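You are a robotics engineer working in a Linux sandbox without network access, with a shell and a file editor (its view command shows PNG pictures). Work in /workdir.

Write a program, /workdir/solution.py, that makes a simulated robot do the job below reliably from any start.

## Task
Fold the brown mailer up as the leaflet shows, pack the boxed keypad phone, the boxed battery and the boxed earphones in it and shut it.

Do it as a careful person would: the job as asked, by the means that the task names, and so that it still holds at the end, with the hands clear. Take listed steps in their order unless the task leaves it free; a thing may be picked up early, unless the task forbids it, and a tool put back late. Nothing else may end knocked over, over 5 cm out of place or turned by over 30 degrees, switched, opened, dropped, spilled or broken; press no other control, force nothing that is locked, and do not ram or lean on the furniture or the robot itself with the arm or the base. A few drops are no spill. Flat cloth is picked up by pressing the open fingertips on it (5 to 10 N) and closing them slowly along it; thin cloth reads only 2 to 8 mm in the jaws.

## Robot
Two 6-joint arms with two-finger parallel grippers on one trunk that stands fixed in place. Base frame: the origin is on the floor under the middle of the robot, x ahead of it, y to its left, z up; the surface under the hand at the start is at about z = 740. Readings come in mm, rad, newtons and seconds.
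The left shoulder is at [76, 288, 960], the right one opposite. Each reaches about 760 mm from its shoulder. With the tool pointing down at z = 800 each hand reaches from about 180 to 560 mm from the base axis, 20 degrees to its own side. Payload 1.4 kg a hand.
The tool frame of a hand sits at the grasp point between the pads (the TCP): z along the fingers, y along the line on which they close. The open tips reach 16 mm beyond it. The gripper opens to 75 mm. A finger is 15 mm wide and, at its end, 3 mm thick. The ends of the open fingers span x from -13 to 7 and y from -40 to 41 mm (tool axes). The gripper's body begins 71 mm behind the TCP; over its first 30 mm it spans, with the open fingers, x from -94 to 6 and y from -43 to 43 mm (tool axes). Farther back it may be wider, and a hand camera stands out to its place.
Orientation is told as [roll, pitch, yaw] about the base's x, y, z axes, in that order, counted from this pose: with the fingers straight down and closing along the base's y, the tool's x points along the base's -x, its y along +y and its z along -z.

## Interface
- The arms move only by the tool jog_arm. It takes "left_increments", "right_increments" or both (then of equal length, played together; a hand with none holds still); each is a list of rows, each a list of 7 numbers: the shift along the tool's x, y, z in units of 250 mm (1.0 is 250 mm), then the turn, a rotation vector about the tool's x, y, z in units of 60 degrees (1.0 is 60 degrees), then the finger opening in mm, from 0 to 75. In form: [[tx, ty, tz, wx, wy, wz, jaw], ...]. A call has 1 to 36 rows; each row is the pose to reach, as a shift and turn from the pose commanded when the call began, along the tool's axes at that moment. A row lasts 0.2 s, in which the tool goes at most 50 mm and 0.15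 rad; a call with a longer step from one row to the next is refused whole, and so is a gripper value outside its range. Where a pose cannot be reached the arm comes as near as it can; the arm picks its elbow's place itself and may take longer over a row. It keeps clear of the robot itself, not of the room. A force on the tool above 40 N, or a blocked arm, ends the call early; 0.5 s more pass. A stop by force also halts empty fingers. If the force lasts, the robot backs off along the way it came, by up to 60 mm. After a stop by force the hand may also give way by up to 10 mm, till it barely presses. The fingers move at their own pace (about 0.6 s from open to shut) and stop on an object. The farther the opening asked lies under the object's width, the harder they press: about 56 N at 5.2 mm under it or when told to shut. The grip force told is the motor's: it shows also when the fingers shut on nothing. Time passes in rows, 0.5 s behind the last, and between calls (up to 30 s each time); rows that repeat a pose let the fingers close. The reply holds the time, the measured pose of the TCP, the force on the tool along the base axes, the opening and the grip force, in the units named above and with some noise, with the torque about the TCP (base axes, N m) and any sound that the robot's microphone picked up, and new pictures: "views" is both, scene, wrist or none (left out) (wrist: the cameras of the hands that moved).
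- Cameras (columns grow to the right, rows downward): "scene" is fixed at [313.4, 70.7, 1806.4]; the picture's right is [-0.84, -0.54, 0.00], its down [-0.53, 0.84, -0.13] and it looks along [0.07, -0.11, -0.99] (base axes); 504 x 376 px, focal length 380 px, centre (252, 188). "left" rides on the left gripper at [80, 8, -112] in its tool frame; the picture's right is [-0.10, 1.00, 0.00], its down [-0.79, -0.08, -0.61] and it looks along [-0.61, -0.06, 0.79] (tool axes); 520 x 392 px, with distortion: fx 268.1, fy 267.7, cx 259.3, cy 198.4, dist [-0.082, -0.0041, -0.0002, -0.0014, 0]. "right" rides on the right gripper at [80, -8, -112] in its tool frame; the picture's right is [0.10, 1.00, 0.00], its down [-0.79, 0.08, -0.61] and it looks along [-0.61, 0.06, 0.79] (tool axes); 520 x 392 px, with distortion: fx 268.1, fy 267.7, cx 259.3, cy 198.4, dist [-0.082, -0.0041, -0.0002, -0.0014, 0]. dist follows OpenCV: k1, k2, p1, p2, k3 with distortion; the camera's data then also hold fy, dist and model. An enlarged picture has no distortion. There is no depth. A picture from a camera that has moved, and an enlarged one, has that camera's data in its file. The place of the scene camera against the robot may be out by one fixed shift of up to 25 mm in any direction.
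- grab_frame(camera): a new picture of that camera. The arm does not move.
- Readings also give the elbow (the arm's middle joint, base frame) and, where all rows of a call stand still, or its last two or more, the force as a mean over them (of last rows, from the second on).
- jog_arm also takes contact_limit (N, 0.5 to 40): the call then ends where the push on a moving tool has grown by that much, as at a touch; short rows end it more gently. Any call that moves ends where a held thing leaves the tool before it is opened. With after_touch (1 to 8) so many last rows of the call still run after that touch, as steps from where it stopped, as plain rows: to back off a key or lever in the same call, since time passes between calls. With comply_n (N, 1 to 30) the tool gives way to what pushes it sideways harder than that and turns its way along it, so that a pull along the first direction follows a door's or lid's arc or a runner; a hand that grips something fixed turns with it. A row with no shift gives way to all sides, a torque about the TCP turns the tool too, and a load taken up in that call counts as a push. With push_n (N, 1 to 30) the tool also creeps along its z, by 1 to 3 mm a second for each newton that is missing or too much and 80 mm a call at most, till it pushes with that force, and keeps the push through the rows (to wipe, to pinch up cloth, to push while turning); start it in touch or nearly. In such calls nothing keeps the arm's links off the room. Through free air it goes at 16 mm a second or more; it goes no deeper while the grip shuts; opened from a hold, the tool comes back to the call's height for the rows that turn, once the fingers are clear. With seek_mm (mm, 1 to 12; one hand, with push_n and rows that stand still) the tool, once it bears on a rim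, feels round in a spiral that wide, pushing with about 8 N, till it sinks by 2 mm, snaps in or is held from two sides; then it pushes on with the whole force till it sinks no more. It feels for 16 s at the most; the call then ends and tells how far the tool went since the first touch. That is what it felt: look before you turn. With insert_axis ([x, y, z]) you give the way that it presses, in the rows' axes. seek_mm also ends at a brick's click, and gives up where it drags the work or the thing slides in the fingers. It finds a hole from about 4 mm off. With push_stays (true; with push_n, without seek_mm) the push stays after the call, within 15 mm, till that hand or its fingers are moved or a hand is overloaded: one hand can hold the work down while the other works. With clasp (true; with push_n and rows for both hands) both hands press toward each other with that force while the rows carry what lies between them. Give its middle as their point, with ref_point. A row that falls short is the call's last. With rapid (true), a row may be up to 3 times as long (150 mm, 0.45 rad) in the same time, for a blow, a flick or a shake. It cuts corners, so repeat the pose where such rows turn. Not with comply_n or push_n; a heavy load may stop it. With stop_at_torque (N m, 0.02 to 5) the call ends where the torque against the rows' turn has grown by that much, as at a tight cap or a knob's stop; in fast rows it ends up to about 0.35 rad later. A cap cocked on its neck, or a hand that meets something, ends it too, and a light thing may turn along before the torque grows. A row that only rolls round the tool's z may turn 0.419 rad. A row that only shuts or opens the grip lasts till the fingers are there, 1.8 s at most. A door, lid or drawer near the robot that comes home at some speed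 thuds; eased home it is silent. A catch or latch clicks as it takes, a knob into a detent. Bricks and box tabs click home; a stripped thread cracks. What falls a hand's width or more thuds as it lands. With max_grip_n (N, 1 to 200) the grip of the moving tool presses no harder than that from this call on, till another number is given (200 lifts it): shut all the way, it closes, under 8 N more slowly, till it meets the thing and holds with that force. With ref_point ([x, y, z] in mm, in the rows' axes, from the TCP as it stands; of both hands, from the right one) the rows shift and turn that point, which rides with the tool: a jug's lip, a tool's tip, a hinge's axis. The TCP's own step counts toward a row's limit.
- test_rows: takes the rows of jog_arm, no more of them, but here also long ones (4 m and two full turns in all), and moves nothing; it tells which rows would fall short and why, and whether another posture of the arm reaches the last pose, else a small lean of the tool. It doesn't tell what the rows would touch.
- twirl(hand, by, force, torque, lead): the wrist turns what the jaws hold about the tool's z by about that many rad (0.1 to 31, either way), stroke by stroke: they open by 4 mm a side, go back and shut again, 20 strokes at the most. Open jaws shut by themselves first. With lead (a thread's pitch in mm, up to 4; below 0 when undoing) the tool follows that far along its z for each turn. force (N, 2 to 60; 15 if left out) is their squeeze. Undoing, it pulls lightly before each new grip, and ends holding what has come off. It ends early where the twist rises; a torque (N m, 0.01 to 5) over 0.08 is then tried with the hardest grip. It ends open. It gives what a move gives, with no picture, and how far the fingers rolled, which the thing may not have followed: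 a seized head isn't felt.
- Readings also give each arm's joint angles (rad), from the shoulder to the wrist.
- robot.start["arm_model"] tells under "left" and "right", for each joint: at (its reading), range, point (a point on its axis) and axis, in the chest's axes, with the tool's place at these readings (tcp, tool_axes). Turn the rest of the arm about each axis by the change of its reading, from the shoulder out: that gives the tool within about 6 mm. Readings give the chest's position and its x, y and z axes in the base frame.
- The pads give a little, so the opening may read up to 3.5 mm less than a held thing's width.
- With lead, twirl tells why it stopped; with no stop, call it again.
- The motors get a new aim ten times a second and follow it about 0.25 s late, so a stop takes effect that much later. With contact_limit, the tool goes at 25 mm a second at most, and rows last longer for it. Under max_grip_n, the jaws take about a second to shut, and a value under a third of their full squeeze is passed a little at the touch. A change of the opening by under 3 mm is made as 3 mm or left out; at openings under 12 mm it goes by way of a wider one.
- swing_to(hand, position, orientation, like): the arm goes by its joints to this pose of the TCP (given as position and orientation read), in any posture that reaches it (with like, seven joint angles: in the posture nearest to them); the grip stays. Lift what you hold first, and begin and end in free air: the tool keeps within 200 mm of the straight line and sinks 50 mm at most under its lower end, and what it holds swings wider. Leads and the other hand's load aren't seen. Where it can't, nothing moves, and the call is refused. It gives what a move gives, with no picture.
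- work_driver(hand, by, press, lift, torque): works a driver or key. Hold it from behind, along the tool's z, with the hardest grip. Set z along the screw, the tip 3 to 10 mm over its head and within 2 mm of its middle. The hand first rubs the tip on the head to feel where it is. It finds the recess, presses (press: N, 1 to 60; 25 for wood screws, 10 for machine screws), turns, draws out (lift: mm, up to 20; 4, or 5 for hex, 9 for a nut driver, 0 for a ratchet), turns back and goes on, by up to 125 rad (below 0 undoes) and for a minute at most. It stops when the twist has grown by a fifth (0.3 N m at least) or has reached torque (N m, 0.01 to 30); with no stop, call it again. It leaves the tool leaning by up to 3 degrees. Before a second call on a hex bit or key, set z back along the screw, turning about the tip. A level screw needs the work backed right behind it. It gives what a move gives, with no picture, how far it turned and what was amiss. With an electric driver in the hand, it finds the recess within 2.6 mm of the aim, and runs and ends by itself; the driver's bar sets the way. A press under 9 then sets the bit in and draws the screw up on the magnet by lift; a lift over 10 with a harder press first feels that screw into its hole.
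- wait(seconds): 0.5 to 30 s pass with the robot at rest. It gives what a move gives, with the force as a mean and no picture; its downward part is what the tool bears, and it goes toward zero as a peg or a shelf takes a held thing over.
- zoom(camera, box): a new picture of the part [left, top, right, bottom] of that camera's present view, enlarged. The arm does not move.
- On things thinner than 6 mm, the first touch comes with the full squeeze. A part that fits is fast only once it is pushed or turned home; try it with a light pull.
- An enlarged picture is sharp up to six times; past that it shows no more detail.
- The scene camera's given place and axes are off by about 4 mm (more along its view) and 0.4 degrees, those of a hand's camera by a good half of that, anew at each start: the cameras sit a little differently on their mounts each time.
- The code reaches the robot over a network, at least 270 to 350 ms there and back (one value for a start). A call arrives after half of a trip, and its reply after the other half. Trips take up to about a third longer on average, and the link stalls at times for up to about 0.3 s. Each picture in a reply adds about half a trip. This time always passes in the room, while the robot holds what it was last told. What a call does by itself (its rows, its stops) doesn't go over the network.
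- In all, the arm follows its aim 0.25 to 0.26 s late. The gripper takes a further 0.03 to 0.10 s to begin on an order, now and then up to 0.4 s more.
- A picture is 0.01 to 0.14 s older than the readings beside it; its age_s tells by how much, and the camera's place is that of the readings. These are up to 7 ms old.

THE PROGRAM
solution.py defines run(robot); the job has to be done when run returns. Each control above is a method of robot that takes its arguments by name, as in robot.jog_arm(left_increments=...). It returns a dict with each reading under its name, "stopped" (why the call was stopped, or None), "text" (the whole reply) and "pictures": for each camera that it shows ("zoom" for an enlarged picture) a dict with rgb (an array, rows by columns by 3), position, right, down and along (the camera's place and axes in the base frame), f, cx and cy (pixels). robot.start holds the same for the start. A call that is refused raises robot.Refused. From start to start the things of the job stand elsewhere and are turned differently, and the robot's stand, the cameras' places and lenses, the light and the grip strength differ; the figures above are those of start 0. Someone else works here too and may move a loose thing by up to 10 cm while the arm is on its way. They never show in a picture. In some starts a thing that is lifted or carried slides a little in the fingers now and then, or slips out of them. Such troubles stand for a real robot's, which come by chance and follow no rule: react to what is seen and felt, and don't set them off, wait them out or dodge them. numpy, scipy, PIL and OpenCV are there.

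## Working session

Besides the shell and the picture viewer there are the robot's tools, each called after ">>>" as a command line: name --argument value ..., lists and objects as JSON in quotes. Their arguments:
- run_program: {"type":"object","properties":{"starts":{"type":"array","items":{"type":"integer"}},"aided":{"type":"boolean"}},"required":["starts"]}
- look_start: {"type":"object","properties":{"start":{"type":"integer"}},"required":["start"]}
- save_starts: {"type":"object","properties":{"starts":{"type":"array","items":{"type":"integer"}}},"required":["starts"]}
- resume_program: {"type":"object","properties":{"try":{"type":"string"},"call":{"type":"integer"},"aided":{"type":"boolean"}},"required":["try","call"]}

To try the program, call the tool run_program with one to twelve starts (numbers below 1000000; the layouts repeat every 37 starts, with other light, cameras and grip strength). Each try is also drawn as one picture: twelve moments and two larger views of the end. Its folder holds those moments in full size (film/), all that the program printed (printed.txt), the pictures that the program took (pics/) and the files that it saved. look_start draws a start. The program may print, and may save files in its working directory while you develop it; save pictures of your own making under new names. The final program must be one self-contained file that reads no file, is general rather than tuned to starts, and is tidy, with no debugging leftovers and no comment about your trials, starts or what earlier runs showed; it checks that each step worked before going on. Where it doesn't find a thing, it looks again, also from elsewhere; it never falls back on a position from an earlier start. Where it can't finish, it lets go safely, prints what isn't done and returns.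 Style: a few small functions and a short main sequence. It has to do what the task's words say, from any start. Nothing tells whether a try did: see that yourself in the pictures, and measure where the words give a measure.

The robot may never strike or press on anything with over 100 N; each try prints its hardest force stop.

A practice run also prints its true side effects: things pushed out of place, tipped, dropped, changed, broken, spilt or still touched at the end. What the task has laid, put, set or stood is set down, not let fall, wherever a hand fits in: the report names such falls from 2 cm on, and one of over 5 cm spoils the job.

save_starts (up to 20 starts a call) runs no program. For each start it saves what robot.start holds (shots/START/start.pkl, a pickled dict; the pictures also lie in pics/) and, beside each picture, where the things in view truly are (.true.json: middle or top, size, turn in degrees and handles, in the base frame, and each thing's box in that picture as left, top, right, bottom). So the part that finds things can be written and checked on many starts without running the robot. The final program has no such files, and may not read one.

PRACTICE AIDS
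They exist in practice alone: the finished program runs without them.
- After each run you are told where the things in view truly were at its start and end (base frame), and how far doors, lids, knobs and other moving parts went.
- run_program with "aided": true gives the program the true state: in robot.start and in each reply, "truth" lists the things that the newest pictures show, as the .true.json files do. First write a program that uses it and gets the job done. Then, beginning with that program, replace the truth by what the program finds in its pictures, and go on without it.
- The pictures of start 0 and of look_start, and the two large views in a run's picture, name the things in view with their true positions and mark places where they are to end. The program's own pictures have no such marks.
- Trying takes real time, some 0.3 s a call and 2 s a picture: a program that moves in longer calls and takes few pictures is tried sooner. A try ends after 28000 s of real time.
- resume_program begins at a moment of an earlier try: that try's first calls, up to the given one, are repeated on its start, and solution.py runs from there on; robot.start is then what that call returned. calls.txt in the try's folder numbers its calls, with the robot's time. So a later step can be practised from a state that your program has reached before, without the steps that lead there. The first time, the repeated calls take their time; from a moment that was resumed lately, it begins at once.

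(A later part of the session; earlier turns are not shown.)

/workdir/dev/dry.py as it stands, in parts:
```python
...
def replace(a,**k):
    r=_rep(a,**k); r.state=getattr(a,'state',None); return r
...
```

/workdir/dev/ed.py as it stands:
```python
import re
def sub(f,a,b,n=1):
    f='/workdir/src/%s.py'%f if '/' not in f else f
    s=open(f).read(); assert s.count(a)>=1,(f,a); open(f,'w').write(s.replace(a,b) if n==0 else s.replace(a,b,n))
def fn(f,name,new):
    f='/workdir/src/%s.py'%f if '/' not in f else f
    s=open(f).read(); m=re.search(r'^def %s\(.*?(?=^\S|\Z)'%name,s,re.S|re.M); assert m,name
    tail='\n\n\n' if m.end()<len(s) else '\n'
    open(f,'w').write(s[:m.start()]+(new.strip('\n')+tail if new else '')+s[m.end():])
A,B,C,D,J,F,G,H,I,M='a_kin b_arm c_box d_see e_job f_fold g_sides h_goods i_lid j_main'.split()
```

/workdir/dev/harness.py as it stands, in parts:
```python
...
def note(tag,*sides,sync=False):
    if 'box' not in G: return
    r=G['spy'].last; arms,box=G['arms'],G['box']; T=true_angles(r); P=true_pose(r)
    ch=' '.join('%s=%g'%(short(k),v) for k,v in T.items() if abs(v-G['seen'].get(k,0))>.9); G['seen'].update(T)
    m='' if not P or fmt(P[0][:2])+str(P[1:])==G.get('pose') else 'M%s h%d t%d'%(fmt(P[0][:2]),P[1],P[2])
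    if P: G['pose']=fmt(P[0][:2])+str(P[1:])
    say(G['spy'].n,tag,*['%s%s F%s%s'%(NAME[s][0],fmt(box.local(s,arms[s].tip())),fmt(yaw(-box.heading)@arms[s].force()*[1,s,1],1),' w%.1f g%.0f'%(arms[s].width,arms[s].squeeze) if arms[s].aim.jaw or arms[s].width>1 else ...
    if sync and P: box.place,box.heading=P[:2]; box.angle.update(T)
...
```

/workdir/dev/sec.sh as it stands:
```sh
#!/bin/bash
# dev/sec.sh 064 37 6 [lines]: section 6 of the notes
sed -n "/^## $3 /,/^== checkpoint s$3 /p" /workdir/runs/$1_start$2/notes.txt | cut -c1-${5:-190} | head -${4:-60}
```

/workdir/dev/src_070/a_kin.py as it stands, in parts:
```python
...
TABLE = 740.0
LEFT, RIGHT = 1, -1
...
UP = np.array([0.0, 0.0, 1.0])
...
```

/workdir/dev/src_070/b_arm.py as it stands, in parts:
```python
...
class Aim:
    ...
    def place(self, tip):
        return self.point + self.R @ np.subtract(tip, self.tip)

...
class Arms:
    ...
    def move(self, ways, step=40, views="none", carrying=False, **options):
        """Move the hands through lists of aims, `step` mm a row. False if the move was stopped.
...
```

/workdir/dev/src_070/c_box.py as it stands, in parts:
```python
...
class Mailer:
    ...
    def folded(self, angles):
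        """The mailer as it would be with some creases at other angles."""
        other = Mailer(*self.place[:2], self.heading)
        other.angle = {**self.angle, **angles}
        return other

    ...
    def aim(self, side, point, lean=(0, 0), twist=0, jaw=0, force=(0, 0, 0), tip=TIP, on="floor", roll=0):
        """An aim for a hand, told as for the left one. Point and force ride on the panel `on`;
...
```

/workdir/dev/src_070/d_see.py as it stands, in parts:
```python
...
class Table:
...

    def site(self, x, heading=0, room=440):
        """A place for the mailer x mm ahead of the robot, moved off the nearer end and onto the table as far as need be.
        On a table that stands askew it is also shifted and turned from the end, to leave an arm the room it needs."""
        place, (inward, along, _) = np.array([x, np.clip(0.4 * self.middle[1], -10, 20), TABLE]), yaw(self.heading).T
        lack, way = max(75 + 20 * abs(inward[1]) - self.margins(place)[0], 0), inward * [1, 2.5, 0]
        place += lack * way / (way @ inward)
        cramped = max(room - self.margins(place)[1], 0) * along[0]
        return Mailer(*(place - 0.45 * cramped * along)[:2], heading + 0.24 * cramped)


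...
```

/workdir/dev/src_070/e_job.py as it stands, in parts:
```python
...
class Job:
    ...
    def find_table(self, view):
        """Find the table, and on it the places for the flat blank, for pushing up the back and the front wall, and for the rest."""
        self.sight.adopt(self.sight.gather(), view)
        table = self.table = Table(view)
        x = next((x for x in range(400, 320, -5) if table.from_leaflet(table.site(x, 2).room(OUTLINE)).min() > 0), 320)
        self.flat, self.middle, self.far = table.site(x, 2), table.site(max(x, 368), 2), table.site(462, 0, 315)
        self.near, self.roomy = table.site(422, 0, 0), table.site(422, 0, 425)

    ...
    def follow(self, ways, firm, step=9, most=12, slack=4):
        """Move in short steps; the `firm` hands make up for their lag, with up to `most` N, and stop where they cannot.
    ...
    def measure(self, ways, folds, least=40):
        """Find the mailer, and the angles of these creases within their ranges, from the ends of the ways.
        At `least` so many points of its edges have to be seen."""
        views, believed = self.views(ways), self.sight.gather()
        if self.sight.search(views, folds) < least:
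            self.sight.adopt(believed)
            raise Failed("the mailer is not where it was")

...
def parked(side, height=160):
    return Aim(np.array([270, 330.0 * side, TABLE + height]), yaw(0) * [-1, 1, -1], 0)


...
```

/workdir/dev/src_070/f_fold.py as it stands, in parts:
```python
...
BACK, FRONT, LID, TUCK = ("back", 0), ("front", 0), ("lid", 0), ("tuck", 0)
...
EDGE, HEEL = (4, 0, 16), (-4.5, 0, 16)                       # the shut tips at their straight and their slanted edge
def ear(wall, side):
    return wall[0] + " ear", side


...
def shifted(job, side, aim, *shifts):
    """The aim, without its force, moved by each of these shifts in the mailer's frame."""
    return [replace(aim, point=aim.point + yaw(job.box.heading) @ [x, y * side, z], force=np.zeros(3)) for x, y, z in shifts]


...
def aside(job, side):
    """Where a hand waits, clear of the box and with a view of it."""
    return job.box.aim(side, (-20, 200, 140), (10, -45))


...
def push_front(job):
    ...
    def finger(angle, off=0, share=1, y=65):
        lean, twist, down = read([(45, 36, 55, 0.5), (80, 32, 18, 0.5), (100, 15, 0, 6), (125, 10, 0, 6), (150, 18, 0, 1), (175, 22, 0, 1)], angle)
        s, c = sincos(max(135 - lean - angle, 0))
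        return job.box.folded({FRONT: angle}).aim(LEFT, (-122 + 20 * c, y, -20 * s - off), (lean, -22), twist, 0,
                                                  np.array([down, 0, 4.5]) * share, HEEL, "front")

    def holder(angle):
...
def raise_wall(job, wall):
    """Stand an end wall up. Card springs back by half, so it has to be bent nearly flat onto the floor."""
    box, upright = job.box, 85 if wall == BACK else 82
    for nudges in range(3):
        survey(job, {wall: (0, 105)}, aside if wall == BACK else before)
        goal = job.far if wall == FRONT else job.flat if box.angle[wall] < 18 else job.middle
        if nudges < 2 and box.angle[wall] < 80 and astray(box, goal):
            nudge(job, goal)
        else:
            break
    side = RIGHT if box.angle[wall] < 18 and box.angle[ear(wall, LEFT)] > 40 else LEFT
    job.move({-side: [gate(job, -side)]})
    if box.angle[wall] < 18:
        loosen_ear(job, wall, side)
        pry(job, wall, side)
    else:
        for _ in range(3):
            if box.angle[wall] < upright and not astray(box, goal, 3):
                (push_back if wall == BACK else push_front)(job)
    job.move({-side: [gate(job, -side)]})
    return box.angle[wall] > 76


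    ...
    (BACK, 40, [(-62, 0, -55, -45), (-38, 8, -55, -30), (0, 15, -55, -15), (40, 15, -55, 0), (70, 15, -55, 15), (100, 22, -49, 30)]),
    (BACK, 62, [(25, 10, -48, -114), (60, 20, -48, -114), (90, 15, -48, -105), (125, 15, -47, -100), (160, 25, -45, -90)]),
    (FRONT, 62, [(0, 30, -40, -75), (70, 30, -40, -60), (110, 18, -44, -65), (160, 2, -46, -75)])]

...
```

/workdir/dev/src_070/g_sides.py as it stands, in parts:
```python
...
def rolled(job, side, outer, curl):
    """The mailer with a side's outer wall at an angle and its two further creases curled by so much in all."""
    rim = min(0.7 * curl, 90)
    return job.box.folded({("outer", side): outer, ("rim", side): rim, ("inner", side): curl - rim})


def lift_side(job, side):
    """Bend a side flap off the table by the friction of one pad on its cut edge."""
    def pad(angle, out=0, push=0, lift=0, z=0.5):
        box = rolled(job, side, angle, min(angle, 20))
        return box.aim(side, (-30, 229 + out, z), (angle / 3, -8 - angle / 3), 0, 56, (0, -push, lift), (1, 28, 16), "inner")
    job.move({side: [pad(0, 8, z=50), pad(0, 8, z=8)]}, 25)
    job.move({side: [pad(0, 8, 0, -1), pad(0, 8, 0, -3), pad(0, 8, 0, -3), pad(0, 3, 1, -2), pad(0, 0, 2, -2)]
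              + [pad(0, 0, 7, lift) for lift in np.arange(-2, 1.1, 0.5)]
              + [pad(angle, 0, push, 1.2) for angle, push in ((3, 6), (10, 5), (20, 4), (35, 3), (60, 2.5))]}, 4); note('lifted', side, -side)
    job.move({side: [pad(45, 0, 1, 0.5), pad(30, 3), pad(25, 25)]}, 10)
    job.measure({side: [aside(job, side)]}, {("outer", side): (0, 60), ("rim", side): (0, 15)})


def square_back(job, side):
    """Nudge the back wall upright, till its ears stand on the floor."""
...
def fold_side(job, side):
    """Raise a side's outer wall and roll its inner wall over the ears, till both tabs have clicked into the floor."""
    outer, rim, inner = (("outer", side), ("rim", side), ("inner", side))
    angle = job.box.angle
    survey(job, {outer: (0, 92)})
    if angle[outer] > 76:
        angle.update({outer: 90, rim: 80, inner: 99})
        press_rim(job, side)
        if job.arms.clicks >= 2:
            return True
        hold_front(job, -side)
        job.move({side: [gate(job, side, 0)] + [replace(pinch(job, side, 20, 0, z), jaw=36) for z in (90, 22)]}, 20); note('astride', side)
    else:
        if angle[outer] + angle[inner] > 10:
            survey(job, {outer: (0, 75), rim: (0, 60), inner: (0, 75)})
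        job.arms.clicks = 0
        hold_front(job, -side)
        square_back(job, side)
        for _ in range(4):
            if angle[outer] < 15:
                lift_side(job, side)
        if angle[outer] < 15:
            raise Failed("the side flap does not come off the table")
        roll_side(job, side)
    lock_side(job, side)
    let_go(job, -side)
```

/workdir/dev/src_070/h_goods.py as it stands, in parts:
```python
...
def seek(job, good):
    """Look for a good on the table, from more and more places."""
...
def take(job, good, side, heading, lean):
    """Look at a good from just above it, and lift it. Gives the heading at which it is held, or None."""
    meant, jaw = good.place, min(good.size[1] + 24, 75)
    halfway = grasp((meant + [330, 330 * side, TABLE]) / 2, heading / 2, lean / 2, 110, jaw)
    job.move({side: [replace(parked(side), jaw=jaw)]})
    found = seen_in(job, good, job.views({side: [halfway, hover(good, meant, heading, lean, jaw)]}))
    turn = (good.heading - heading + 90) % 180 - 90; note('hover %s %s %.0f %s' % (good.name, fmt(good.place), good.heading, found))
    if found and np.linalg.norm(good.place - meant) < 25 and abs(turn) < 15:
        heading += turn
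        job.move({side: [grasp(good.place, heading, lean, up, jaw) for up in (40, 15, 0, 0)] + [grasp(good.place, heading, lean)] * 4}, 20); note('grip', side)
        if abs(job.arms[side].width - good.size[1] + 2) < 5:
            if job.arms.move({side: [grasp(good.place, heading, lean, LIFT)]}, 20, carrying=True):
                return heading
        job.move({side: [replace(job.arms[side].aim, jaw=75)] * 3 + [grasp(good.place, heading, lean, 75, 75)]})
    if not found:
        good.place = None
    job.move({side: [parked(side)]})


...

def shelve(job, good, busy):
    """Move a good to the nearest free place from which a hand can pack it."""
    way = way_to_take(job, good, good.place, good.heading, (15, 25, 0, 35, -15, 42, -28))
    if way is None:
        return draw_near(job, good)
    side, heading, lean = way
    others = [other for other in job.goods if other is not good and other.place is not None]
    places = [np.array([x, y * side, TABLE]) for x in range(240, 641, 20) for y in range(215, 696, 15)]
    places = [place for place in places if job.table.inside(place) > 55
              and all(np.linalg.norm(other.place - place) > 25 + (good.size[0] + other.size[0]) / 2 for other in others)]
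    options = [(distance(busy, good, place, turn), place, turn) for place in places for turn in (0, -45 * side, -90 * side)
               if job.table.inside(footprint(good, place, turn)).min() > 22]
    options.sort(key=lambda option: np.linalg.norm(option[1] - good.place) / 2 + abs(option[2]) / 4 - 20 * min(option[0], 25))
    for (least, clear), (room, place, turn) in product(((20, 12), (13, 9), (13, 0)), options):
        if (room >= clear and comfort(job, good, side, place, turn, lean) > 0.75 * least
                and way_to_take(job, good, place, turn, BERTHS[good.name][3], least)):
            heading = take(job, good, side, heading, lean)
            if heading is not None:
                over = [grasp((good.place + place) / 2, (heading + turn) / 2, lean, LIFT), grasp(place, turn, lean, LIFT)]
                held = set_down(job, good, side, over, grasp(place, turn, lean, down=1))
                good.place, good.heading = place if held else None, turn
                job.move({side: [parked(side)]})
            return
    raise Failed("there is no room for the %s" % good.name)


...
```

```bash
cd /workdir/dev; cat > /tmp/e.py <<'EOF'
from ed import *
# 1
sub(F,"(125, 15, -47, -100), (160, 25, -45, -90)]","(125, 15, -47, -100), (167, 25, -45, -90)]")
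sub(F,"(110, 18, -44, -65), (160, 2, -46, -75)]","(110, 18, -44, -65), (167, 2, -46, -75)]")
# 2
sub(G,'''    job.measure({side: [aside(job, side)]}, {("outer", side): (0, 60), ("rim", side): (0, 15)})


def square_back''','''

def heave_side(job, side):
    """Reach under a side flap that is off the table and bend its outer wall up."""
    def finger(outer, y=164, push=0):
        return rolled(job, side, outer, 0).aim(side, (-22, y, -2), (22, -55), 0, 0, (0, 0, push), on="outer")
    job.move({side: shifted(job, side, finger(4, 245), (0, 0, 45), (0, 0, 0))}, 20)
    job.follow({side: [finger(5)] + [finger(outer, push=3) for outer in (15, 30, 45, 60)]}, [side], step=12, most=8, slack=5); note('heaved', side)
    job.move({side: [finger(40), finger(15), finger(15, 255)]}, 12)


def square_back''')
sub(G,'''            if angle[outer] < 15:
                lift_side(job, side)
''','''            if angle[outer] < 15:
                (heave_side if 2 * angle[outer] + angle[rim] > 14 else lift_side)(job, side)
                job.measure({side: [aside(job, side)]}, {outer: (0, 60), rim: (0, 18)})
''')
EOF
PYTHONPATH=. python /tmp/e.py; cd ..; sed -n 8,35p src/g_sides.py; cat dev/x23.py | head -120; cat dry
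```

```text
    return job.box.folded({("outer", side): outer, ("rim", side): rim, ("inner", side): curl - rim})


def lift_side(job, side):
    """Bend a side flap off the table by the friction of one pad on its cut edge."""
    def pad(angle, out=0, push=0, lift=0, z=0.5):
        box = rolled(job, side, angle, min(angle, 20))
        return box.aim(side, (-30, 229 + out, z), (angle / 3, -8 - angle / 3), 0, 56, (0, -push, lift), (1, 28, 16), "inner")
    job.move({side: [pad(0, 8, z=50), pad(0, 8, z=8)]}, 25)
    job.move({side: [pad(0, 8, 0, -1), pad(0, 8, 0, -3), pad(0, 8, 0, -3), pad(0, 3, 1, -2), pad(0, 0, 2, -2)]
              + [pad(0, 0, 7, lift) for lift in np.arange(-2, 1.1, 0.5)]
              + [pad(angle, 0, push, 1.2) for angle, push in ((3, 6), (10, 5), (20, 4), (35, 3), (60, 2.5))]}, 4); note('lifted', side, -side)
    job.move({side: [pad(45, 0, 1, 0.5), pad(30, 3), pad(25, 25)]}, 10)


def heave_side(job, side):
    """Reach under a side flap that is off the table and bend its outer wall up."""
    def finger(outer, y=164, push=0):
        return rolled(job, side, outer, 0).aim(side, (-22, y, -2), (22, -55), 0, 0, (0, 0, push), on="outer")
    job.move({side: shifted(job, side, finger(4, 245), (0, 0, 45), (0, 0, 0))}, 20)
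    job.follow({side: [finger(5)] + [finger(outer, push=3) for outer in (15, 30, 45, 60)]}, [side], step=12, most=8, slack=5); note('heaved', side)
    job.move({side: [finger(40), finger(15), finger(15, 255)]}, 12)


def square_back(job, side):
    """Nudge the back wall upright, till its ears stand on the floor."""
    def finger(angle, push=0, y=122):
        return job.box.folded({BACK: angle}).aim(side, (175, y, -4), (6, -64), -20, 0, (0, 0, push), EDGE, "back")
def main(job):
    b=job.box; fake_goods(job,int(o.get('k',0))); print(*[(fmt(g.place[:2]),g.heading) for g in (job.flat,job.far,job.near)])
    if 'tab' in o: _d.TAB.append(job.table); print('table',job.table.heading,job.table.middle)
    def at(g): b.place=g.place+np.r_[OFF[:2],0]; b.heading=g.heading+OFF[2]
    P=int(o.get('p',1))
    at(job.flat); job.move({s:[aside(job,s)] for s in NAME}); nudge(job,Mailer(*b.place[:2]+5,b.heading)); at(job.flat); job.move({s:[aside(job,s)] for s in NAME}); job.move({-P:[gate(job,-P)]})
    job.move({-P: hold(job, -P, (30, 48), (14, -22), -90, (0, -3, -17))}, 25); scrape(job,P,'back ear',83,149.5,48)
    b.angle[ear(BACK,P)]=12; pry(job,BACK,P)
    if P<0: job.move({LEFT:[gate(job,LEFT)]}); job.move({s:[aside(job,s)] for s in NAME})
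    at(job.middle); job.move({RIGHT:[gate(job,RIGHT)]}); b.angle[BACK]=26; push_back(job); b.angle[BACK]=55; push_back(job); b.angle[BACK]=85
    job.move({s:[before(job,s)] for s in NAME}); nudge(job,job.far)
    at(job.far); job.move({s:[before(job,s)] for s in NAME}); job.move({-P:[gate(job,-P)]}); b.angle[ear(FRONT,P)]=12; pry(job,FRONT,P)
    if P<0: job.move({LEFT:[gate(job,LEFT)]}); job.move({s:[aside(job,s)] for s in NAME})
    job.move({RIGHT:[gate(job,RIGHT)]}); b.angle[FRONT]=36; push_front(job); b.angle[FRONT]=90
    if 'short' in o: return
    at(job.near)
    for s in NAME:
        b.angle.update({ear(BACK,s):-14,ear(FRONT,s):-36}); hold_front(job,-s); b.angle[BACK]=80
        for wall, below, postures in EAR_STROKES: bend(job, s, ear(wall, s), (74 * END[wall], 139), postures, 1.5, 25 + 5 * END[wall])
        let_go(job,-s); job.move({s:[aside(job,s)] for s in NAME})
    for s in NAME:
        hold_front(job,-s); b.angle[BACK]=80; square_back(job,s); lift_side(job,s); b.angle.update({('outer',s):24,('rim',s):5}); roll_side(job,s); lock_side(job,s); b.angle.update({('rim',s):80,('inner',s):99}); let_go(job,-s); job.move({s:[aside(job,s)] for s in NAME}); press_rim(job,s); job.move({s:[aside(job,s)] for s in NAME})
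    b.angle[TUCK]=0; job.measure=lambda w,f:job.move(w); fold_tuck(job); b.angle[TUCK]=76
    for s in NAME: fold_wing(job,s); b.angle['wing',s]=86
    at(job.near); job.move({s:[above(job,s)] for s in NAME}); tuck_in(job)
import os
OFF=eval(os.environ.get('OFF','0,0,0'))
#!/usr/bin/env python
import sys; sys.path.insert(0,'/workdir/dev')
from dry import *
checkpoint=lambda n:None
true_angles=lambda r:{}
import builtins,dry as _d; _d.checkpoint=checkpoint
exec(compile(open('/workdir/dev/%s.py'%sys.argv[1]).read(),'x','exec'))
o=dict(a.split('=') for a in sys.argv[2:])
box=Mailer(*eval(o.get('at','440,18,-3.9')))
box.angle.update(globals().get('ASSUME',{}))
arms=DryArms(box)
PEAK={}; CAMS=[]
def EXPECT(s,f,r):
    if s.box.angle[f]>75: return s.box.angle[f]
    pk=max([a[2][f] for a in s.arms.all]); return max(np.interp(pk,[0,8,14,37,64,125,160,172],[0,0,3,14,26,66,86,92]),0) if pk>s.box.angle[f] else s.box.angle[f]
class DrySight:
    def __getattr__(s,k): return lambda *a,**k:300
class DryJob(Job):
    def __init__(s): s.arms=arms; s.box=box; s.sight=DrySight(); s.scene=None
    def look(s,ways): s.move(ways); return 500
    def move(s,ways,step=40,**k): s.arms.move(ways,step)
    def follow(s,ways,*a,**k): s.arms.move(ways,9); return True
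    def measure(s,ways,folds): s.move(ways); s.box.angle.update({f:EXPECT(s,f,r) for f,r in folds.items()}); s.arms.state=dict(s.box.angle); CAMS.extend(camview(s.box,k,w[-1]) for k,w in ways.items() if 'cam' in o)
    def overview(s,*a): return None
    def views(s,ways): s.move(ways); CAMS.extend(camview(s.box,k,w[-1]) for k,w in list(ways.items())[:1] if 'cam' in o); return [None]
job=DryJob()
def fake_goods(job,k):
    import pickle,json
    job.find_table(View(pickle.load(open(f'/workdir/shots/{k}/start.pkl','rb'))['pictures']['scene'])); job.goods=goods()
    T={t['name'].split()[-1]:t for t in json.load(open(f'/workdir/shots/{k}/pics/000_scene.true.json'))['things']}
    for g in job.goods: g.place=np.r_[T[g.name]['centre'][:2],TABLE]; g.heading=T[g.name]['yaw']; g.misfit=0
    def seen(job,g,v,h=0):
        job.arms[1].width=job.arms[-1].width=g.size[1]-2
        if h: g.place=job.box.place.copy()
        return True
    _d.seen_in=seen
    return T
if 'PRE' in globals(): PRE(job)
globals()[o.get('f','main')](job)
for k,rec,_ in arms.out:
    if rec: print(k,*[t for v,t in rec.values()])
print('rows',arms.rowcount,'aims',len(arms.all))
if 'show' in o: arms.show(eval(o['show']+','),**({'views':eval(o['views'])} if 'views' in o else {}),scale=float(o.get('scale',.8)))
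if 'cam' in o: mont(CAMS,'/workdir/dev/a.png',4)
```

```bash
cd /workdir; ls runs | tail -5; dev/sec.sh 070 90 fold_side 80 170 | head -100
```

```text
070_start64
070_start78
070_start87
070_start89
070_start90
```

```bash
cd /workdir/dev; cat > /tmp/e.py <<'EOF'
from ed import *
# 3
sub(F,'''        return job.box.folded({FRONT: angle}).aim(LEFT, (-122 + 20 * c, y, -20 * s - off), (lean, -22), twist, 0,
                                                  np.array([down, 0, 4.5]) * share, HEEL, "front")
''','''        aim = job.box.folded({FRONT: angle}).aim(LEFT, (-122 + 20 * c, y, -20 * s - off), (lean, -22), twist, 0,
                                                 np.array([down, 0, 4.5]) * share, HEEL, "front")
        return replace(aim, point=aim.point + max(TABLE + 6 - aim.point[2], 0) * (angle < 90) * UP)
''')
# 4
sub(H,'''    if not found:
        good.place = None
    job.move({side: [parked(side)]})
''','''        found = False
    if not found:
        good.place = None
    job.move({side: [parked(side)]})
''')
sub(H,'''            shelve(job, good, busy)


def lay_in''','''            shelve(job, good, busy)
            if good.place is None:
                seek(job, good)


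def lay_in''')
# 5
sub(F,'''    side = RIGHT if box.angle[wall] < 18 and box.angle[ear(wall, LEFT)] > 40 else LEFT
''','''    side = LEFT
    if box.angle[wall] < 18:
        side = RIGHT if box.place[1] < -45 else LEFT
        side = -side if box.angle[ear(wall, side)] > 40 else side
''')
# 6
sub(D,'def site(self, x, heading=0, room=440):','def site(self, x, heading=0, room=440, skew=28):')
sub(D,'max(75 + 20 * abs(inward[1]) - self.margins','max(75 + skew * inward[1] ** 2 - self.margins')
sub(J,'table.site(462, 0, 315)','table.site(462, 0, 315, 100)')
EOF
PYTHONPATH=. python /tmp/e.py; cd ..; sed -i "s/lift_side(job,s); b.angle.update/lift_side(job,s); job.move({s:[aside(job,s)]}); heave_side(job,s); job.move({s:[aside(job,s)]}); b.angle.update/" dev/x23.py; sed -n '/^def take/,/^def set_down/p' src/h_goods.py; ./mk full; for k in 0 23 25 27; do (./dry x23 k=$k tab=1 > /tmp/d$k.txt 2>&1 &) ; done; sleep 60; cat /tmp/d0.txt /tmp/d23.txt
```

```text
def take(job, good, side, heading, lean):
    """Look at a good from just above it, and lift it. Gives the heading at which it is held, or None."""
    meant, jaw = good.place, min(good.size[1] + 24, 75)
    halfway = grasp((meant + [330, 330 * side, TABLE]) / 2, heading / 2, lean / 2, 110, jaw)
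    job.move({side: [replace(parked(side), jaw=jaw)]})
    found = seen_in(job, good, job.views({side: [halfway, hover(good, meant, heading, lean, jaw)]}))
    turn = (good.heading - heading + 90) % 180 - 90; note('hover %s %s %.0f %s' % (good.name, fmt(good.place), good.heading, found))
    if found and np.linalg.norm(good.place - meant) < 25 and abs(turn) < 15:
        heading += turn
        job.move({side: [grasp(good.place, heading, lean, up, jaw) for up in (40, 15, 0, 0)] + [grasp(good.place, heading, lean)] * 4}, 20); note('grip', side)
        if abs(job.arms[side].width - good.size[1] + 2) < 5:
            if job.arms.move({side: [grasp(good.place, heading, lean, LIFT)]}, 20, carrying=True):
                return heading
        job.move({side: [replace(job.arms[side].aim, jaw=75)] * 3 + [grasp(good.place, heading, lean, 75, 75)]})
        found = False
    if not found:
        good.place = None
    job.move({side: [parked(side)]})


def set_down(job, good, side, way, final):
```

```bash
sleep 45; cat /tmp/d0.txt /tmp/d23.txt; nproc
```

```text
('(400 -10)', np.float64(2.0)) ('(462 -10)', np.float64(0.0)) ('(422 -10)', np.float64(0.0))
table -1 [620. -44. 740.]
main:6 l wide408@0
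main:6 l wide408@0
pry:136 l.fing-beL=-8@1
pry:137 l.tip-beL=-6@0
pry:138 l.tip-beL=-13@2
pry:139 l wide412@2 l.tip-beL=-13@1
measure:23 l wide425@0
push_back:171 l wide455@0
push_back:172 l wide427@0 l.body-table=5@0
push_back:176 l wide446@4
measure:23 l wide446@0
push_back:171 l wide454@0
push_back:172 l wide426@0
push_back:174 r.body-wR=5@3 r.fing-wR=-5@3
push_back:176 l wide436@7 r.fing-wR=-5@3 r.body-wR=5@3
measure:23 l wide436@0
main:11 l wide407@0
drag:151 l.body-wL=-40@10 r.body-wR=-30@10 l.fing-wL=-20@10 r.fing-wR=-10@10 l.motor-wL=6@10 l.arm-wL=7@10
main:12 l wide409@0
pry:134 l wide407@0
pry:136 l.fing-feL=-7@2
pry:137 l.tip-feL=-6@0
pry:138 l.tip-feL=-13@2
pry:139 l.tip-feL=-10@1
measure:23 l wide421@0
push_front:196 l m0.19[0:q3+0] l wide408@0
push_front:199 gap15[8,15]@7 r.body-fro=2@4 l.tip-fro=-5@7
push_front:200 gap18[8,15]@0
measure:23 l wide409@0
hold_front:69 r.tip-fro=-8@3
hold_front:75 r.tip-fro=-8@0
measure:23 l wide410@0
bend:240 l wide410@0
bend:241 l.tip-beL=-13@0
bend:243 l.tip-beL=-14@0
bend:244 l wide440@4
bend:240 l m0.17[0:q6+0] l wide436@0
bend:241 l.tip-beL=-13@0
bend:243 l.tip-beL=-14@0
bend:240 l m0.16[1:q3+0]
bend:241 l m0.17[0:q3+0] l.tip-feL=-10@0
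bend:243 gap27[15,15]@7 l.tip-feL=-7@7 l.fing-fro=-8@7
let_go:82 r.tip-fro=-10@0
main:20 l wide410@0
hold_front:69 l.tip-fro=-10@3
hold_front:75 l.tip-fro=-10@0
bend:241 r.tip-beR=-13@0
bend:243 r.tip-beR=-14@0
bend:240 r m0.09[0:q6+0]
bend:241 r.tip-beR=-13@0
bend:243 r.tip-beR=-14@0
bend:240 r m0.14[1:q3+0]
bend:241 r m0.15[0:q3+0] r.tip-feR=-10@0
bend:243 gap27[15,15]@7 r.tip-feR=-7@7 r.fing-fro=-8@7
let_go:82 l.tip-fro=-10@0
main:20 l wide410@0
hold_front:69 r.tip-fro=-10@3
hold_front:75 r.tip-fro=-10@0
measure:23 l wide410@0
square_back:37 l wide415@0
square_back:38 l.tip-wL=-7@0
square_back:39 l.tip-wL=-7@0
square_back:40 l wide425@1
lift_side:16 l wide418@0
main:22 l wide410@0
heave_side:27 l wide476@1
heave_side:28 l wide462@0 l.tip-iL=-25@2 l.body-table=5@0 l.tip-rL=-5@0 l.body-iL=4@3
heave_side:29 l wide482@2 l.tip-iL=-25@1 l.body-iL=4@1
main:22 l wide474@0
roll_side:63 l wide446@1
roll_side:64 l wide442@0
roll_side:71 l wide425@0 gap26[9,15]@9 l.fing-rL=-38@10
lock_side:103 l.tip-iL=-13@2
lock_side:107 l.fing-iL=-17@2 l.fing-rL=-46@2
lock_side:108 l.fing-iL=-14@0
ease_in:86 l.fing-iL=-17@10 l.fing-rL=-13@10
ease_in:89 l.fing-rL=-13@0 l.fing-iL=-17@0
ease_in:90 l.fing-iL=-17@0
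ease_in:91 l.fing-iL=-17@0
lock_side:111 l.fing-iL=-14@0
lock_side:112 l.fing-iL=-13@0
lock_side:107 l.fing-iL=-17@2 l.fing-rL=-46@2
lock_side:108 l.fing-iL=-14@0
slide_in:96 l.tip-feL=-14@0 l.tip-oL=-14@0 l.fing-rL=-46@0 l.fing-iL=-14@0
slide_in:97 l.tip-feL=-14@0 l.tip-oL=-14@0 l.fing-rL=-46@0 l.fing-iL=-14@0
slide_in:98 l.tip-feL=-14@0 l.tip-oL=-14@0 l.fing-rL=-46@0 l.fing-iL=-14@0
lock_side:111 l.tip-feL=-13@0 l.tip-oL=-12@0 l.fing-rL=-44@0 l.fing-iL=-14@0
lock_side:112 l.fing-iL=-13@0
lock_side:107 l.fing-iL=-17@2 l.fing-rL=-46@2
lock_side:108 l.fing-iL=-14@0
ease_in:86 l.fing-iL=-17@10 l.fing-rL=-13@10
ease_in:89 l.fing-rL=-13@0 l.fing-iL=-17@0
ease_in:90 l.fing-iL=-17@0
ease_in:91 l.fing-iL=-17@0
lock_side:111 l.fing-iL=-14@0
lock_side:112 l.fing-iL=-13@0
lock_side:113 l.tip-iL=-7@0
let_go:82 r.tip-fro=-10@0
main:22 l wide410@0
main:22 l wide410@0
hold_front:69 l.tip-fro=-10@3
hold_front:75 l.tip-fro=-10@0
square_back:38 r.tip-wR=-7@0
square_back:39 r.tip-wR=-7@0
heave_side:27 r wide417@1
heave_side:28 r.tip-iR=-25@2 r.body-table=5@0 r.tip-rR=-5@0 r.body-iR=4@3
heave_side:29 r wide424@2 r.tip-iR=-25@1 r.body-iR=4@1
main:22 r wide416@0
roll_side:71 gap26[15,9]@9 r.fing-rR=-38@10
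lock_side:103 r.tip-iR=-13@2
lock_side:107 r.fing-iR=-17@2 r.fing-rR=-46@2
lock_side:108 r.fing-iR=-14@0
ease_in:86 r.fing-iR=-17@10 r.fing-rR=-13@10
ease_in:89 r.fing-rR=-13@0 r.fing-iR=-17@0
ease_in:90 r.fing-iR=-17@0
ease_in:91 r.fing-iR=-17@0
lock_side:111 r.fing-iR=-14@0
lock_side:112 r.fing-iR=-13@0
lock_side:107 r.fing-iR=-17@2 r.fing-rR=-46@2
lock_side:108 r.fing-iR=-14@0
slide_in:96 r.tip-feR=-14@0 r.tip-oR=-14@0 r.fing-rR=-46@0 r.fing-iR=-14@0
slide_in:97 r.tip-feR=-14@0 r.tip-oR=-14@0 r.fing-rR=-46@0 r.fing-iR=-14@0
slide_in:98 r.tip-feR=-14@0 r.tip-oR=-14@0 r.fing-rR=-46@0 r.fing-iR=-14@0
lock_side:111 r.tip-feR=-13@0 r.tip-oR=-12@0 r.fing-rR=-44@0 r.fing-iR=-14@0
lock_side:112 r.fing-iR=-13@0
lock_side:107 r.fing-iR=-17@2 r.fing-rR=-46@2
lock_side:108 r.fing-iR=-14@0
ease_in:86 r.fing-iR=-17@10 r.fing-rR=-13@10
ease_in:89 r.fing-rR=-13@0 r.fing-iR=-17@0
ease_in:90 r.fing-iR=-17@0
ease_in:91 r.fing-iR=-17@0
lock_side:111 r.fing-iR=-14@0
lock_side:112 r.fing-iR=-13@0
lock_side:113 r.tip-iR=-7@0
let_go:82 l.tip-fro=-10@0
main:22 l wide410@0
main:22 l wide410@0
fold_tuck:28 r.fing-wR=-14@2
bend:240 l.tip-tuc=-6@1
bend:241 l.tip-tuc=-13@0
bend:243 l.tip-tuc=-13@0
bend:240 l m0.17[0:far+0]
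fold_tuck:36 r.tip-lid=-10@0 r.fing-wR=-22@0
hold_front:69 r.tip-fro=-5@3
hold_front:75 r.tip-fro=-5@0
<lambda>:23 l wide410@0
bend:240 l wide440@0
bend:241 l.tip-wL=-7@0
bend:244 l wide406@4
let_go:82 r.tip-fro=-7@0
hold_front:69 l.tip-fro=-8@3
hold_front:75 l.tip-fro=-8@0
bend:241 r.tip-wR=-7@0
let_go:82 l.tip-fro=-7@0
tuck_in:69 r.body-bac=1@0 r.body-lid=0@0 r.body-beR=2@0 r.body-oR=3@0 r.body-wR=2@0
tuck_in:70 r dq0.16 r.body-bac=1@0 r.body-lid=1@0 r.body-beR=3@0 r.body-oR=3@0 r.body-wR=3@0
tuck_in:82 r.body-bac=3@0 r.body-lid=4@0 r.body-beR=5@0 r.body-oR=5@0 r.body-wR=6@0
rows 2157 aims 902
('(416 -112)', np.float64(16.104840428649528)) ('(491 -85)', np.float64(1.1598713717107219)) ('(450 -77)', np.float64(0.0))
table -44 [ 540. -396.  740.]
main:6 r m0.11[0:q4+0] r tilt4@0
drag:150 r m0.08[0:q4+0] r tilt2@0
main:6 r m0.08[0:q4+1] r tilt4@1
main:7 r m0.15[0:q6+0]
pry:136 l.fing-beL=-8@1
pry:137 l.tip-beL=-6@0
pry:138 l m0.08[3:q4+0] l.tip-beL=-13@2
pry:139 l m0.08[2:q4+0] l tilt4@2 l.tip-beL=-13@1
measure:23 l wide419@0
main:10 r m0.12[0:q6+0]
push_back:171 l wide504@0 r m0.16[0:q6+0]
push_back:172 l wide494@0 l.body-table=5@0
push_back:174 l wide458@0
push_back:176 l wide494@4
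measure:23 l wide487@0
push_back:171 l wide486@0
push_back:172 l wide480@0
push_back:174 l wide439@0 r.body-wR=5@3 r.fing-wR=-5@3
push_back:176 l wide473@7 r.fing-wR=-5@3 r.body-wR=5@3
measure:23 l wide459@0
main:11 r m0.08[0:q4+0] r tilt10@0
drag:150 r m0.07[0:q4+0] r tilt8@0 l.body-lid=3@0 l.body-wL=7@0
drag:151 l.arm-tuc=-30@5 l.body-lid=-49@6 l.body-wL=-47@6 r.body-wR=-15@10 l.arm-lid=-31@6 l.motor-lid=-33@6 l.fing-wL=-26@6 l.arm-wL=-28@6 l.fing-bac=-22@6 l.fing-lid=-26@6 l.motor-tuc=-27@6 l.fing-beL=-20@6 l.motor-wL=-29@6 l.cam-wL=-7@6 l.body-tuc=3@10
main:12 l wide486@0 r m0.15[0:q4+0] l.body-lid=-4@0 l.body-tuc=2@0 l.body-wL=1@0
pry:134 l wide480@0
pry:136 l.fing-feL=-7@2
pry:137 l.tip-feL=-6@0
pry:138 l.tip-feL=-13@2
pry:139 l.tip-feL=-10@1
measure:23 l wide486@1
push_front:196 l wide475@0
push_front:199 gap15[8,15]@7 r.body-fro=2@4 l.tip-fro=-5@7
push_front:200 gap18[8,15]@0
measure:23 l wide486@0 r m0.15[0:q4+0]
hold_front:68 r m0.16[0:q4+0]
hold_front:69 r.tip-fro=-8@3
hold_front:74 r.tip-fro=-10@0
hold_front:75 r.tip-fro=-8@0
measure:23 l wide470@0
bend:240 l wide469@0
bend:241 l wide443@0 l.tip-beL=-13@0
bend:243 l wide414@0 l.tip-beL=-14@0
bend:244 l wide414@4
bend:240 l wide415@0
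bend:241 l.tip-beL=-13@0
bend:243 l.tip-beL=-14@0
bend:240 l m-0.99[0:trunk+0]
bend:241 l.tip-feL=-10@0
bend:243 gap27[15,15]@7 l.tip-feL=-7@7 l.fing-fro=-8@7
let_go:82 r m0.17[7:q6+0] r.tip-fro=-10@0
main:20 r m0.07[0:q4+0] r tilt2@0
hold_front:69 l.tip-fro=-10@3
hold_front:74 l.tip-fro=-10@0
hold_front:75 l.tip-fro=-10@0
measure:23 r m0.14[0:q4+0]
bend:240 r m0.09[1:far+0] r tilt2@0
bend:241 r.tip-beR=-13@0
bend:243 r.tip-beR=-14@0
bend:240 r m0.07[1:q6+0] r tilt12@0
bend:241 r m0.07[0:q6+0] r tilt4@0 r.tip-beR=-13@0
bend:243 r m0.18[0:far+0] r.tip-beR=-14@0
bend:244 r m0.12[4:q6+0]
bend:240 r m0.19[0:q6+0]
bend:241 r.tip-feR=-10@0
bend:243 gap27[15,15]@7 r.tip-feR=-7@7 r.fing-fro=-8@7
let_go:82 l.tip-fro=-10@0
main:20 l wide469@0
hold_front:69 r.tip-fro=-10@3
hold_front:74 r.fing-fro=-10@0
hold_front:75 r.tip-fro=-10@0
measure:23 l wide454@0
square_back:37 l wide482@0
square_back:38 l wide475@0 l.tip-wL=-7@0
square_back:39 l wide440@0 l.tip-wL=-7@0
square_back:40 l wide462@1
lift_side:16 l wide451@0
heave_side:28 l.tip-iL=-25@2 l.body-table=5@0 l.tip-rL=-5@0 l.body-iL=4@3
heave_side:29 l.tip-iL=-25@1 l.body-iL=4@1
roll_side:71 gap26[9,15]@9 l.fing-rL=-38@10
lock_side:103 l.tip-iL=-13@2
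lock_side:107 l.fing-iL=-17@2 l.fing-rL=-46@2
lock_side:108 l.fing-iL=-14@0
ease_in:86 gap15[5,7]@11 l.fing-iL=-17@10 l.fing-rL=-13@10
ease_in:89 gap15[5,7]@0 l.fing-rL=-13@0 l.fing-iL=-17@0
ease_in:90 gap25[5,7]@0 l.fing-iL=-17@0
ease_in:91 l.fing-iL=-17@0
lock_side:111 l.fing-iL=-14@0
lock_side:112 l.fing-iL=-13@0
lock_side:107 l.fing-iL=-17@2 l.fing-rL=-46@2
lock_side:108 l.fing-iL=-14@0
slide_in:96 l.tip-feL=-14@0 l.tip-oL=-14@0 l.fing-rL=-46@0 l.fing-iL=-14@0
slide_in:97 l.tip-feL=-14@0 l.tip-oL=-14@0 l.fing-rL=-46@0 l.fing-iL=-14@0
slide_in:98 l.tip-feL=-14@0 l.tip-oL=-14@0 l.fing-rL=-46@0 l.fing-iL=-14@0
lock_side:111 l.tip-feL=-13@0 l.tip-oL=-12@0 l.fing-rL=-44@0 l.fing-iL=-14@0
lock_side:112 l.fing-iL=-13@0
lock_side:107 l.fing-iL=-17@2 l.fing-rL=-46@2
lock_side:108 l.fing-iL=-14@0
ease_in:86 gap15[5,7]@11 l.fing-iL=-17@10 l.fing-rL=-13@10
ease_in:89 gap15[5,7]@0 l.fing-rL=-13@0 l.fing-iL=-17@0
ease_in:90 gap25[5,7]@0 l.fing-iL=-17@0
ease_in:91 l.fing-iL=-17@0
lock_side:111 l.fing-iL=-14@0
lock_side:112 l.fing-iL=-13@0
lock_side:113 l.tip-iL=-7@0
let_go:82 r m0.17[7:q6+0] r.tip-fro=-10@0
main:22 r m0.07[0:q4+0] r tilt2@0
press_rim:122 l dq0.26
main:22 r m0.07[0:q4+0] r tilt2@0
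hold_front:69 l.tip-fro=-10@3
hold_front:74 l.tip-fro=-10@0
hold_front:75 l.tip-fro=-10@0
measure:23 r m0.14[0:q4+0]
square_back:37 r m0.17[0:q4+0] r tilt6@0
square_back:38 r m0.09[0:far+0] r tilt4@0 r.tip-wR=-9@0
square_back:39 r m0.13[0:far+0] r.tip-wR=-7@0
square_back:40 r m0.08[1:q4+0] r tilt2@1
lift_side:16 r m0.12[0:q4+0]
heave_side:28 r.tip-iR=-25@2 r.body-table=5@0 r.tip-rR=-5@0 r.body-iR=4@3
heave_side:29 r.tip-iR=-25@1 r.body-iR=4@1
roll_side:71 gap26[15,9]@9 r.fing-rR=-38@10
lock_side:103 r.tip-iR=-13@2
lock_side:107 r.fing-iR=-17@2 r.fing-rR=-46@2
lock_side:108 r.fing-iR=-14@0
ease_in:86 r.fing-iR=-17@10 r.fing-rR=-13@10
ease_in:89 r.fing-rR=-13@0 r.fing-iR=-17@0
ease_in:90 r.fing-iR=-17@0
ease_in:91 r.fing-iR=-17@0
lock_side:111 r.fing-iR=-14@0
lock_side:112 r.fing-iR=-13@0
lock_side:107 r.fing-iR=-17@2 r.fing-rR=-46@2
lock_side:108 r.fing-iR=-14@0
slide_in:96 r.tip-feR=-14@0 r.tip-oR=-14@0 r.fing-rR=-46@0 r.fing-iR=-14@0
slide_in:97 r.tip-feR=-14@0 r.tip-oR=-14@0 r.fing-rR=-46@0 r.fing-iR=-14@0
slide_in:98 r.tip-feR=-14@0 r.tip-oR=-14@0 r.fing-rR=-46@0 r.fing-iR=-14@0
lock_side:111 r.tip-feR=-13@0 r.tip-oR=-12@0 r.fing-rR=-44@0 r.fing-iR=-14@0
lock_side:112 r.fing-iR=-13@0
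lock_side:107 r.fing-iR=-17@2 r.fing-rR=-46@2
lock_side:108 r.fing-iR=-14@0
ease_in:86 r.fing-iR=-17@10 r.fing-rR=-13@10
ease_in:89 r.fing-rR=-13@0 r.fing-iR=-17@0
ease_in:90 r.fing-iR=-17@0
ease_in:91 r.fing-iR=-17@0
lock_side:111 r.fing-iR=-14@0
lock_side:112 r.fing-iR=-13@0
lock_side:113 r.tip-iR=-7@0
let_go:82 l.tip-fro=-10@0
main:22 l wide469@0
press_rim:122 r dq0.18
main:22 l wide469@0
<lambda>:23 l wide457@0
fold_tuck:27 r m0.07[1:q4+0] r tilt2@1
fold_tuck:28 r m0.10[0:q4+0] r.fing-wR=-14@2
bend:240 l m0.07[1:far+0] l tilt6@1 l.tip-tuc=-6@1
bend:241 l m0.07[0:far+0] l tilt4@0 l.tip-tuc=-12@0
bend:243 l m0.09[0:far+0] l tilt4@2 l.tip-tuc=-15@0
bend:244 l m0.12[2:far+0] l tilt2@4
bend:240 l m0.08[1:far+0] l tilt8@0
bend:241 l m0.08[0:far+0] l tilt4@0
bend:243 l m0.12[0:far+0] l tilt4@0
fold_tuck:36 r m0.07[7:q4+0] r tilt2@6 r.tip-lid=-10@0 r.fing-wR=-22@0
hold_front:69 r.tip-fro=-5@3
hold_front:74 r.fing-fro=-5@0
hold_front:75 r.tip-fro=-5@0
bend:240 l wide481@0
bend:241 l wide454@0 l.tip-wL=-7@0
bend:243 l wide423@0
let_go:82 r m0.17[7:q6+0] r.tip-fro=-7@0
hold_front:69 l.tip-fro=-8@3
hold_front:74 l.fing-fro=-8@0
hold_front:75 l.tip-fro=-8@0
bend:240 r m0.07[0:q4+0] r tilt6@0
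bend:241 r m0.17[0:far+0] r.tip-wR=-7@0
let_go:82 l.tip-fro=-7@0
tuck_in:68 r m0.08[2:far+0] r tilt4@1
tuck_in:69 r.body-bac=1@0 r.body-lid=0@0 r.body-beR=2@0 r.body-oR=3@0 r.body-wR=2@0
tuck_in:70 r dq0.16 r.body-bac=1@0 r.body-lid=1@0 r.body-beR=3@0 r.body-oR=3@0 r.body-wR=3@0
tuck_in:72 l m0.07[1:far+0] l wide407@0 l tilt2@2
tuck_in:73 l m0.14[0:far+0]
tuck_in:82 r m0.08[2:far+0] r tilt4@2 r.body-bac=3@0 r.body-lid=4@0 r.body-beR=5@0 r.body-oR=5@0 r.body-wR=6@0
rows 2209 aims 914
2
```

```bash
cd /workdir; grep -n "trunk" dev/*.py | grep -v solution_ | head; head -3 /tmp/d25.txt /tmp/d27.txt; grep -h "m-\|trunk" /tmp/d25.txt /tmp/d27.txt; (./dry x23 k=23 tab=1 p=-1 short=1 2>&1 | head -40); head -5 runs/070_start90/calls.txt
```

```text
dev/clear.py:45:def trunk(side,q,jaw):
dev/dry.py:41:                        tr=trunk(k,q,A[k].jaw); a_,b_,r_,_=caps(k,q,A[k].jaw); Y[k]=max(Y[k],((np.maximum(wall_y(a_,k),wall_y(b_,k))+r_).max(),n))
dev/dry.py:42:                        if tr<float(os.environ.get("TR",15)): M[k]=min(M[k],(tr/1000-1,'%d:trunk'%n),key=lambda x:x[0])
dev/p10.py:11:        v.append(min((d,k) for k,d in c.items())); m.append(min(mm,trunk(LEFT,q,0)/100)); g.append(armgap(q,qh,0,0)[0])
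dev/p6.py:13:        k=min(((d+(4 if k[1][0]=='w' else 0),k) for k,d in c.items())); v.append(k); m.append(min(mm,trunk(side,q,0)/100)); g.append(armgap(*[q,qh][::side],0,0)[0])
dev/p7.py:37:        if m<.25 or trunk(side,q,75)<20 or min(min(clearance(box.folded(st),side,a).values()) for st in ({},STATES[1][0],STATES[2][0]))<25: good=False;break
dev/p8.py:13:        v.append(min(((d,k) for k,d in c.items()))); m.append((min(mm,trunk(RIGHT,q,0)/100),dq))
dev/plan.py:30:        m['arm']=(np.minimum(np.where(look(F,Y)==60,99,look(F,Y)),Y[:,2])-rr).min()-12; m['trunk']=trunk(side,q,a.jaw)-15
==> /tmp/d25.txt <==
('(449 -154)', np.float64(6.584437834047128)) ('(514 -140)', np.float64(0.0)) ('(471 -133)', np.float64(0.0))
table -45 [ 596. -412.  740.]
main:6 r m0.09[0:q4+0] r tilt2@0

==> /tmp/d27.txt <==
('(425 -131)', np.float64(14.813009262618545)) ('(500 -106)', np.float64(0.0)) ('(457 -98)', np.float64(0.0))
table -45 [ 548. -412.  740.]
main:6 r m0.13[0:q4+0] r tilt6@0
drag:151 l m0.07[10:far+0] l tilt2@10 l.arm-tuc=-30@6 l.body-lid=-39@10 l.body-wL=-36@10 r.body-wR=-22@10 l.arm-lid=-18@10 l.fing-lid=-19@10 l.motor-lid=-18@10 l.fing-bac=-11@6 l.motor-tuc=-16@10 l.fing-beL=-14@6 l.fing-wL=-15@10 l.motor-wL=-12@10 l.arm-wL=-12@10 l.body-tuc=-8@10
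pry:134 l wide420@0 r.arm-tuc=5@0
drag:151 l.arm-tuc=-30@5 l.body-lid=-48@6 l.body-wL=-46@6 l.arm-lid=-31@6 r.body-wR=-15@10 l.motor-lid=-34@6 l.fing-wL=-26@6 l.arm-wL=-27@6 l.fing-bac=-22@6 l.fing-lid=-25@6 l.motor-tuc=-27@6 l.fing-beL=-16@6 l.motor-wL=-29@6 l.cam-wL=-6@6 l.body-tuc=3@10
pry:134 l wide473@0 r.arm-tuc=7@0
('(416 -112)', np.float64(16.104840428649528)) ('(491 -85)', np.float64(1.1598713717107219)) ('(450 -77)', np.float64(0.0))
table -44 [ 540. -396.  740.]
main:6 r m0.11[0:q4+0] r tilt4@0
drag:150 r m0.08[0:q4+0] r tilt2@0
main:6 r m0.08[0:q4+0] r tilt4@0
scrape:94 r m0.10[1:far+0] r tilt4@0
scrape:95 r m0.17[0:far+0] r tilt2@3
scrape:97 r m0.14[4:far+0] r tilt2@4
scrape:98 r m0.08[2:far+0] r tilt2@1
pry:134 r m0.08[0:far+0] r tilt4@0
pry:136 r.fing-beR=-8@1
pry:137 r.tip-beR=-6@0
pry:138 r m0.05[3:q5+0] r.tip-beR=-13@2
pry:139 r m0.08[0:q5+0] r.tip-beR=-13@1
measure:23 r m0.10[1:q4+0] r tilt10@0
main:9 r m0.07[0:q4+1] r tilt4@1
main:10 r m0.08[0:q4+0] r tilt4@0
push_back:171 l wide504@0 r m0.15[0:q6+0]
push_back:172 l wide494@0 l.body-table=5@0
push_back:174 l wide458@0
push_back:176 l wide494@4
measure:23 l wide487@0
push_back:171 l wide486@0
push_back:172 l wide480@0
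push_back:174 l wide439@0 r.body-wR=5@3 r.fing-wR=-5@3
push_back:176 l wide473@7 r.fing-wR=-5@3 r.body-wR=5@3
measure:23 l wide459@0
main:11 r m0.08[0:q4+0] r tilt10@0
drag:150 r m0.07[0:q4+0] r tilt8@0 l.body-lid=3@0 l.body-wL=7@0
drag:151 l.arm-tuc=-30@5 l.body-lid=-49@6 l.body-wL=-47@6 r.body-wR=-15@10 l.arm-lid=-31@6 l.motor-lid=-33@6 l.fing-wL=-26@6 l.arm-wL=-28@6 l.fing-bac=-22@6 l.fing-lid=-26@6 l.motor-tuc=-27@6 l.fing-beL=-21@6 l.motor-wL=-29@6 l.cam-wL=-7@6 l.body-tuc=3@10
main:12 l wide486@0 r m0.15[0:q4+0] l.body-lid=-4@0 l.body-tuc=2@0 l.body-wL=1@0
pry:136 r.fing-feR=-7@2
pry:137 r.tip-feR=-6@0
pry:138 r.tip-feR=-13@2
pry:139 r.tip-feR=-10@1
measure:23 r m0.15[1:q4+0]
main:13 l wide487@1 r m0.17[0:q4+1]
push_front:196 l wide474@0
push_front:199 gap15[8,15]@7 r.body-fro=2@4 l.tip-fro=-5@7
push_front:200 gap18[8,15]@0
1 3.1 s jog_arm
2 3.4 s zoom
3 6.5 s jog_arm
4 9.2 s jog_arm
5 11.3 s jog_arm
```

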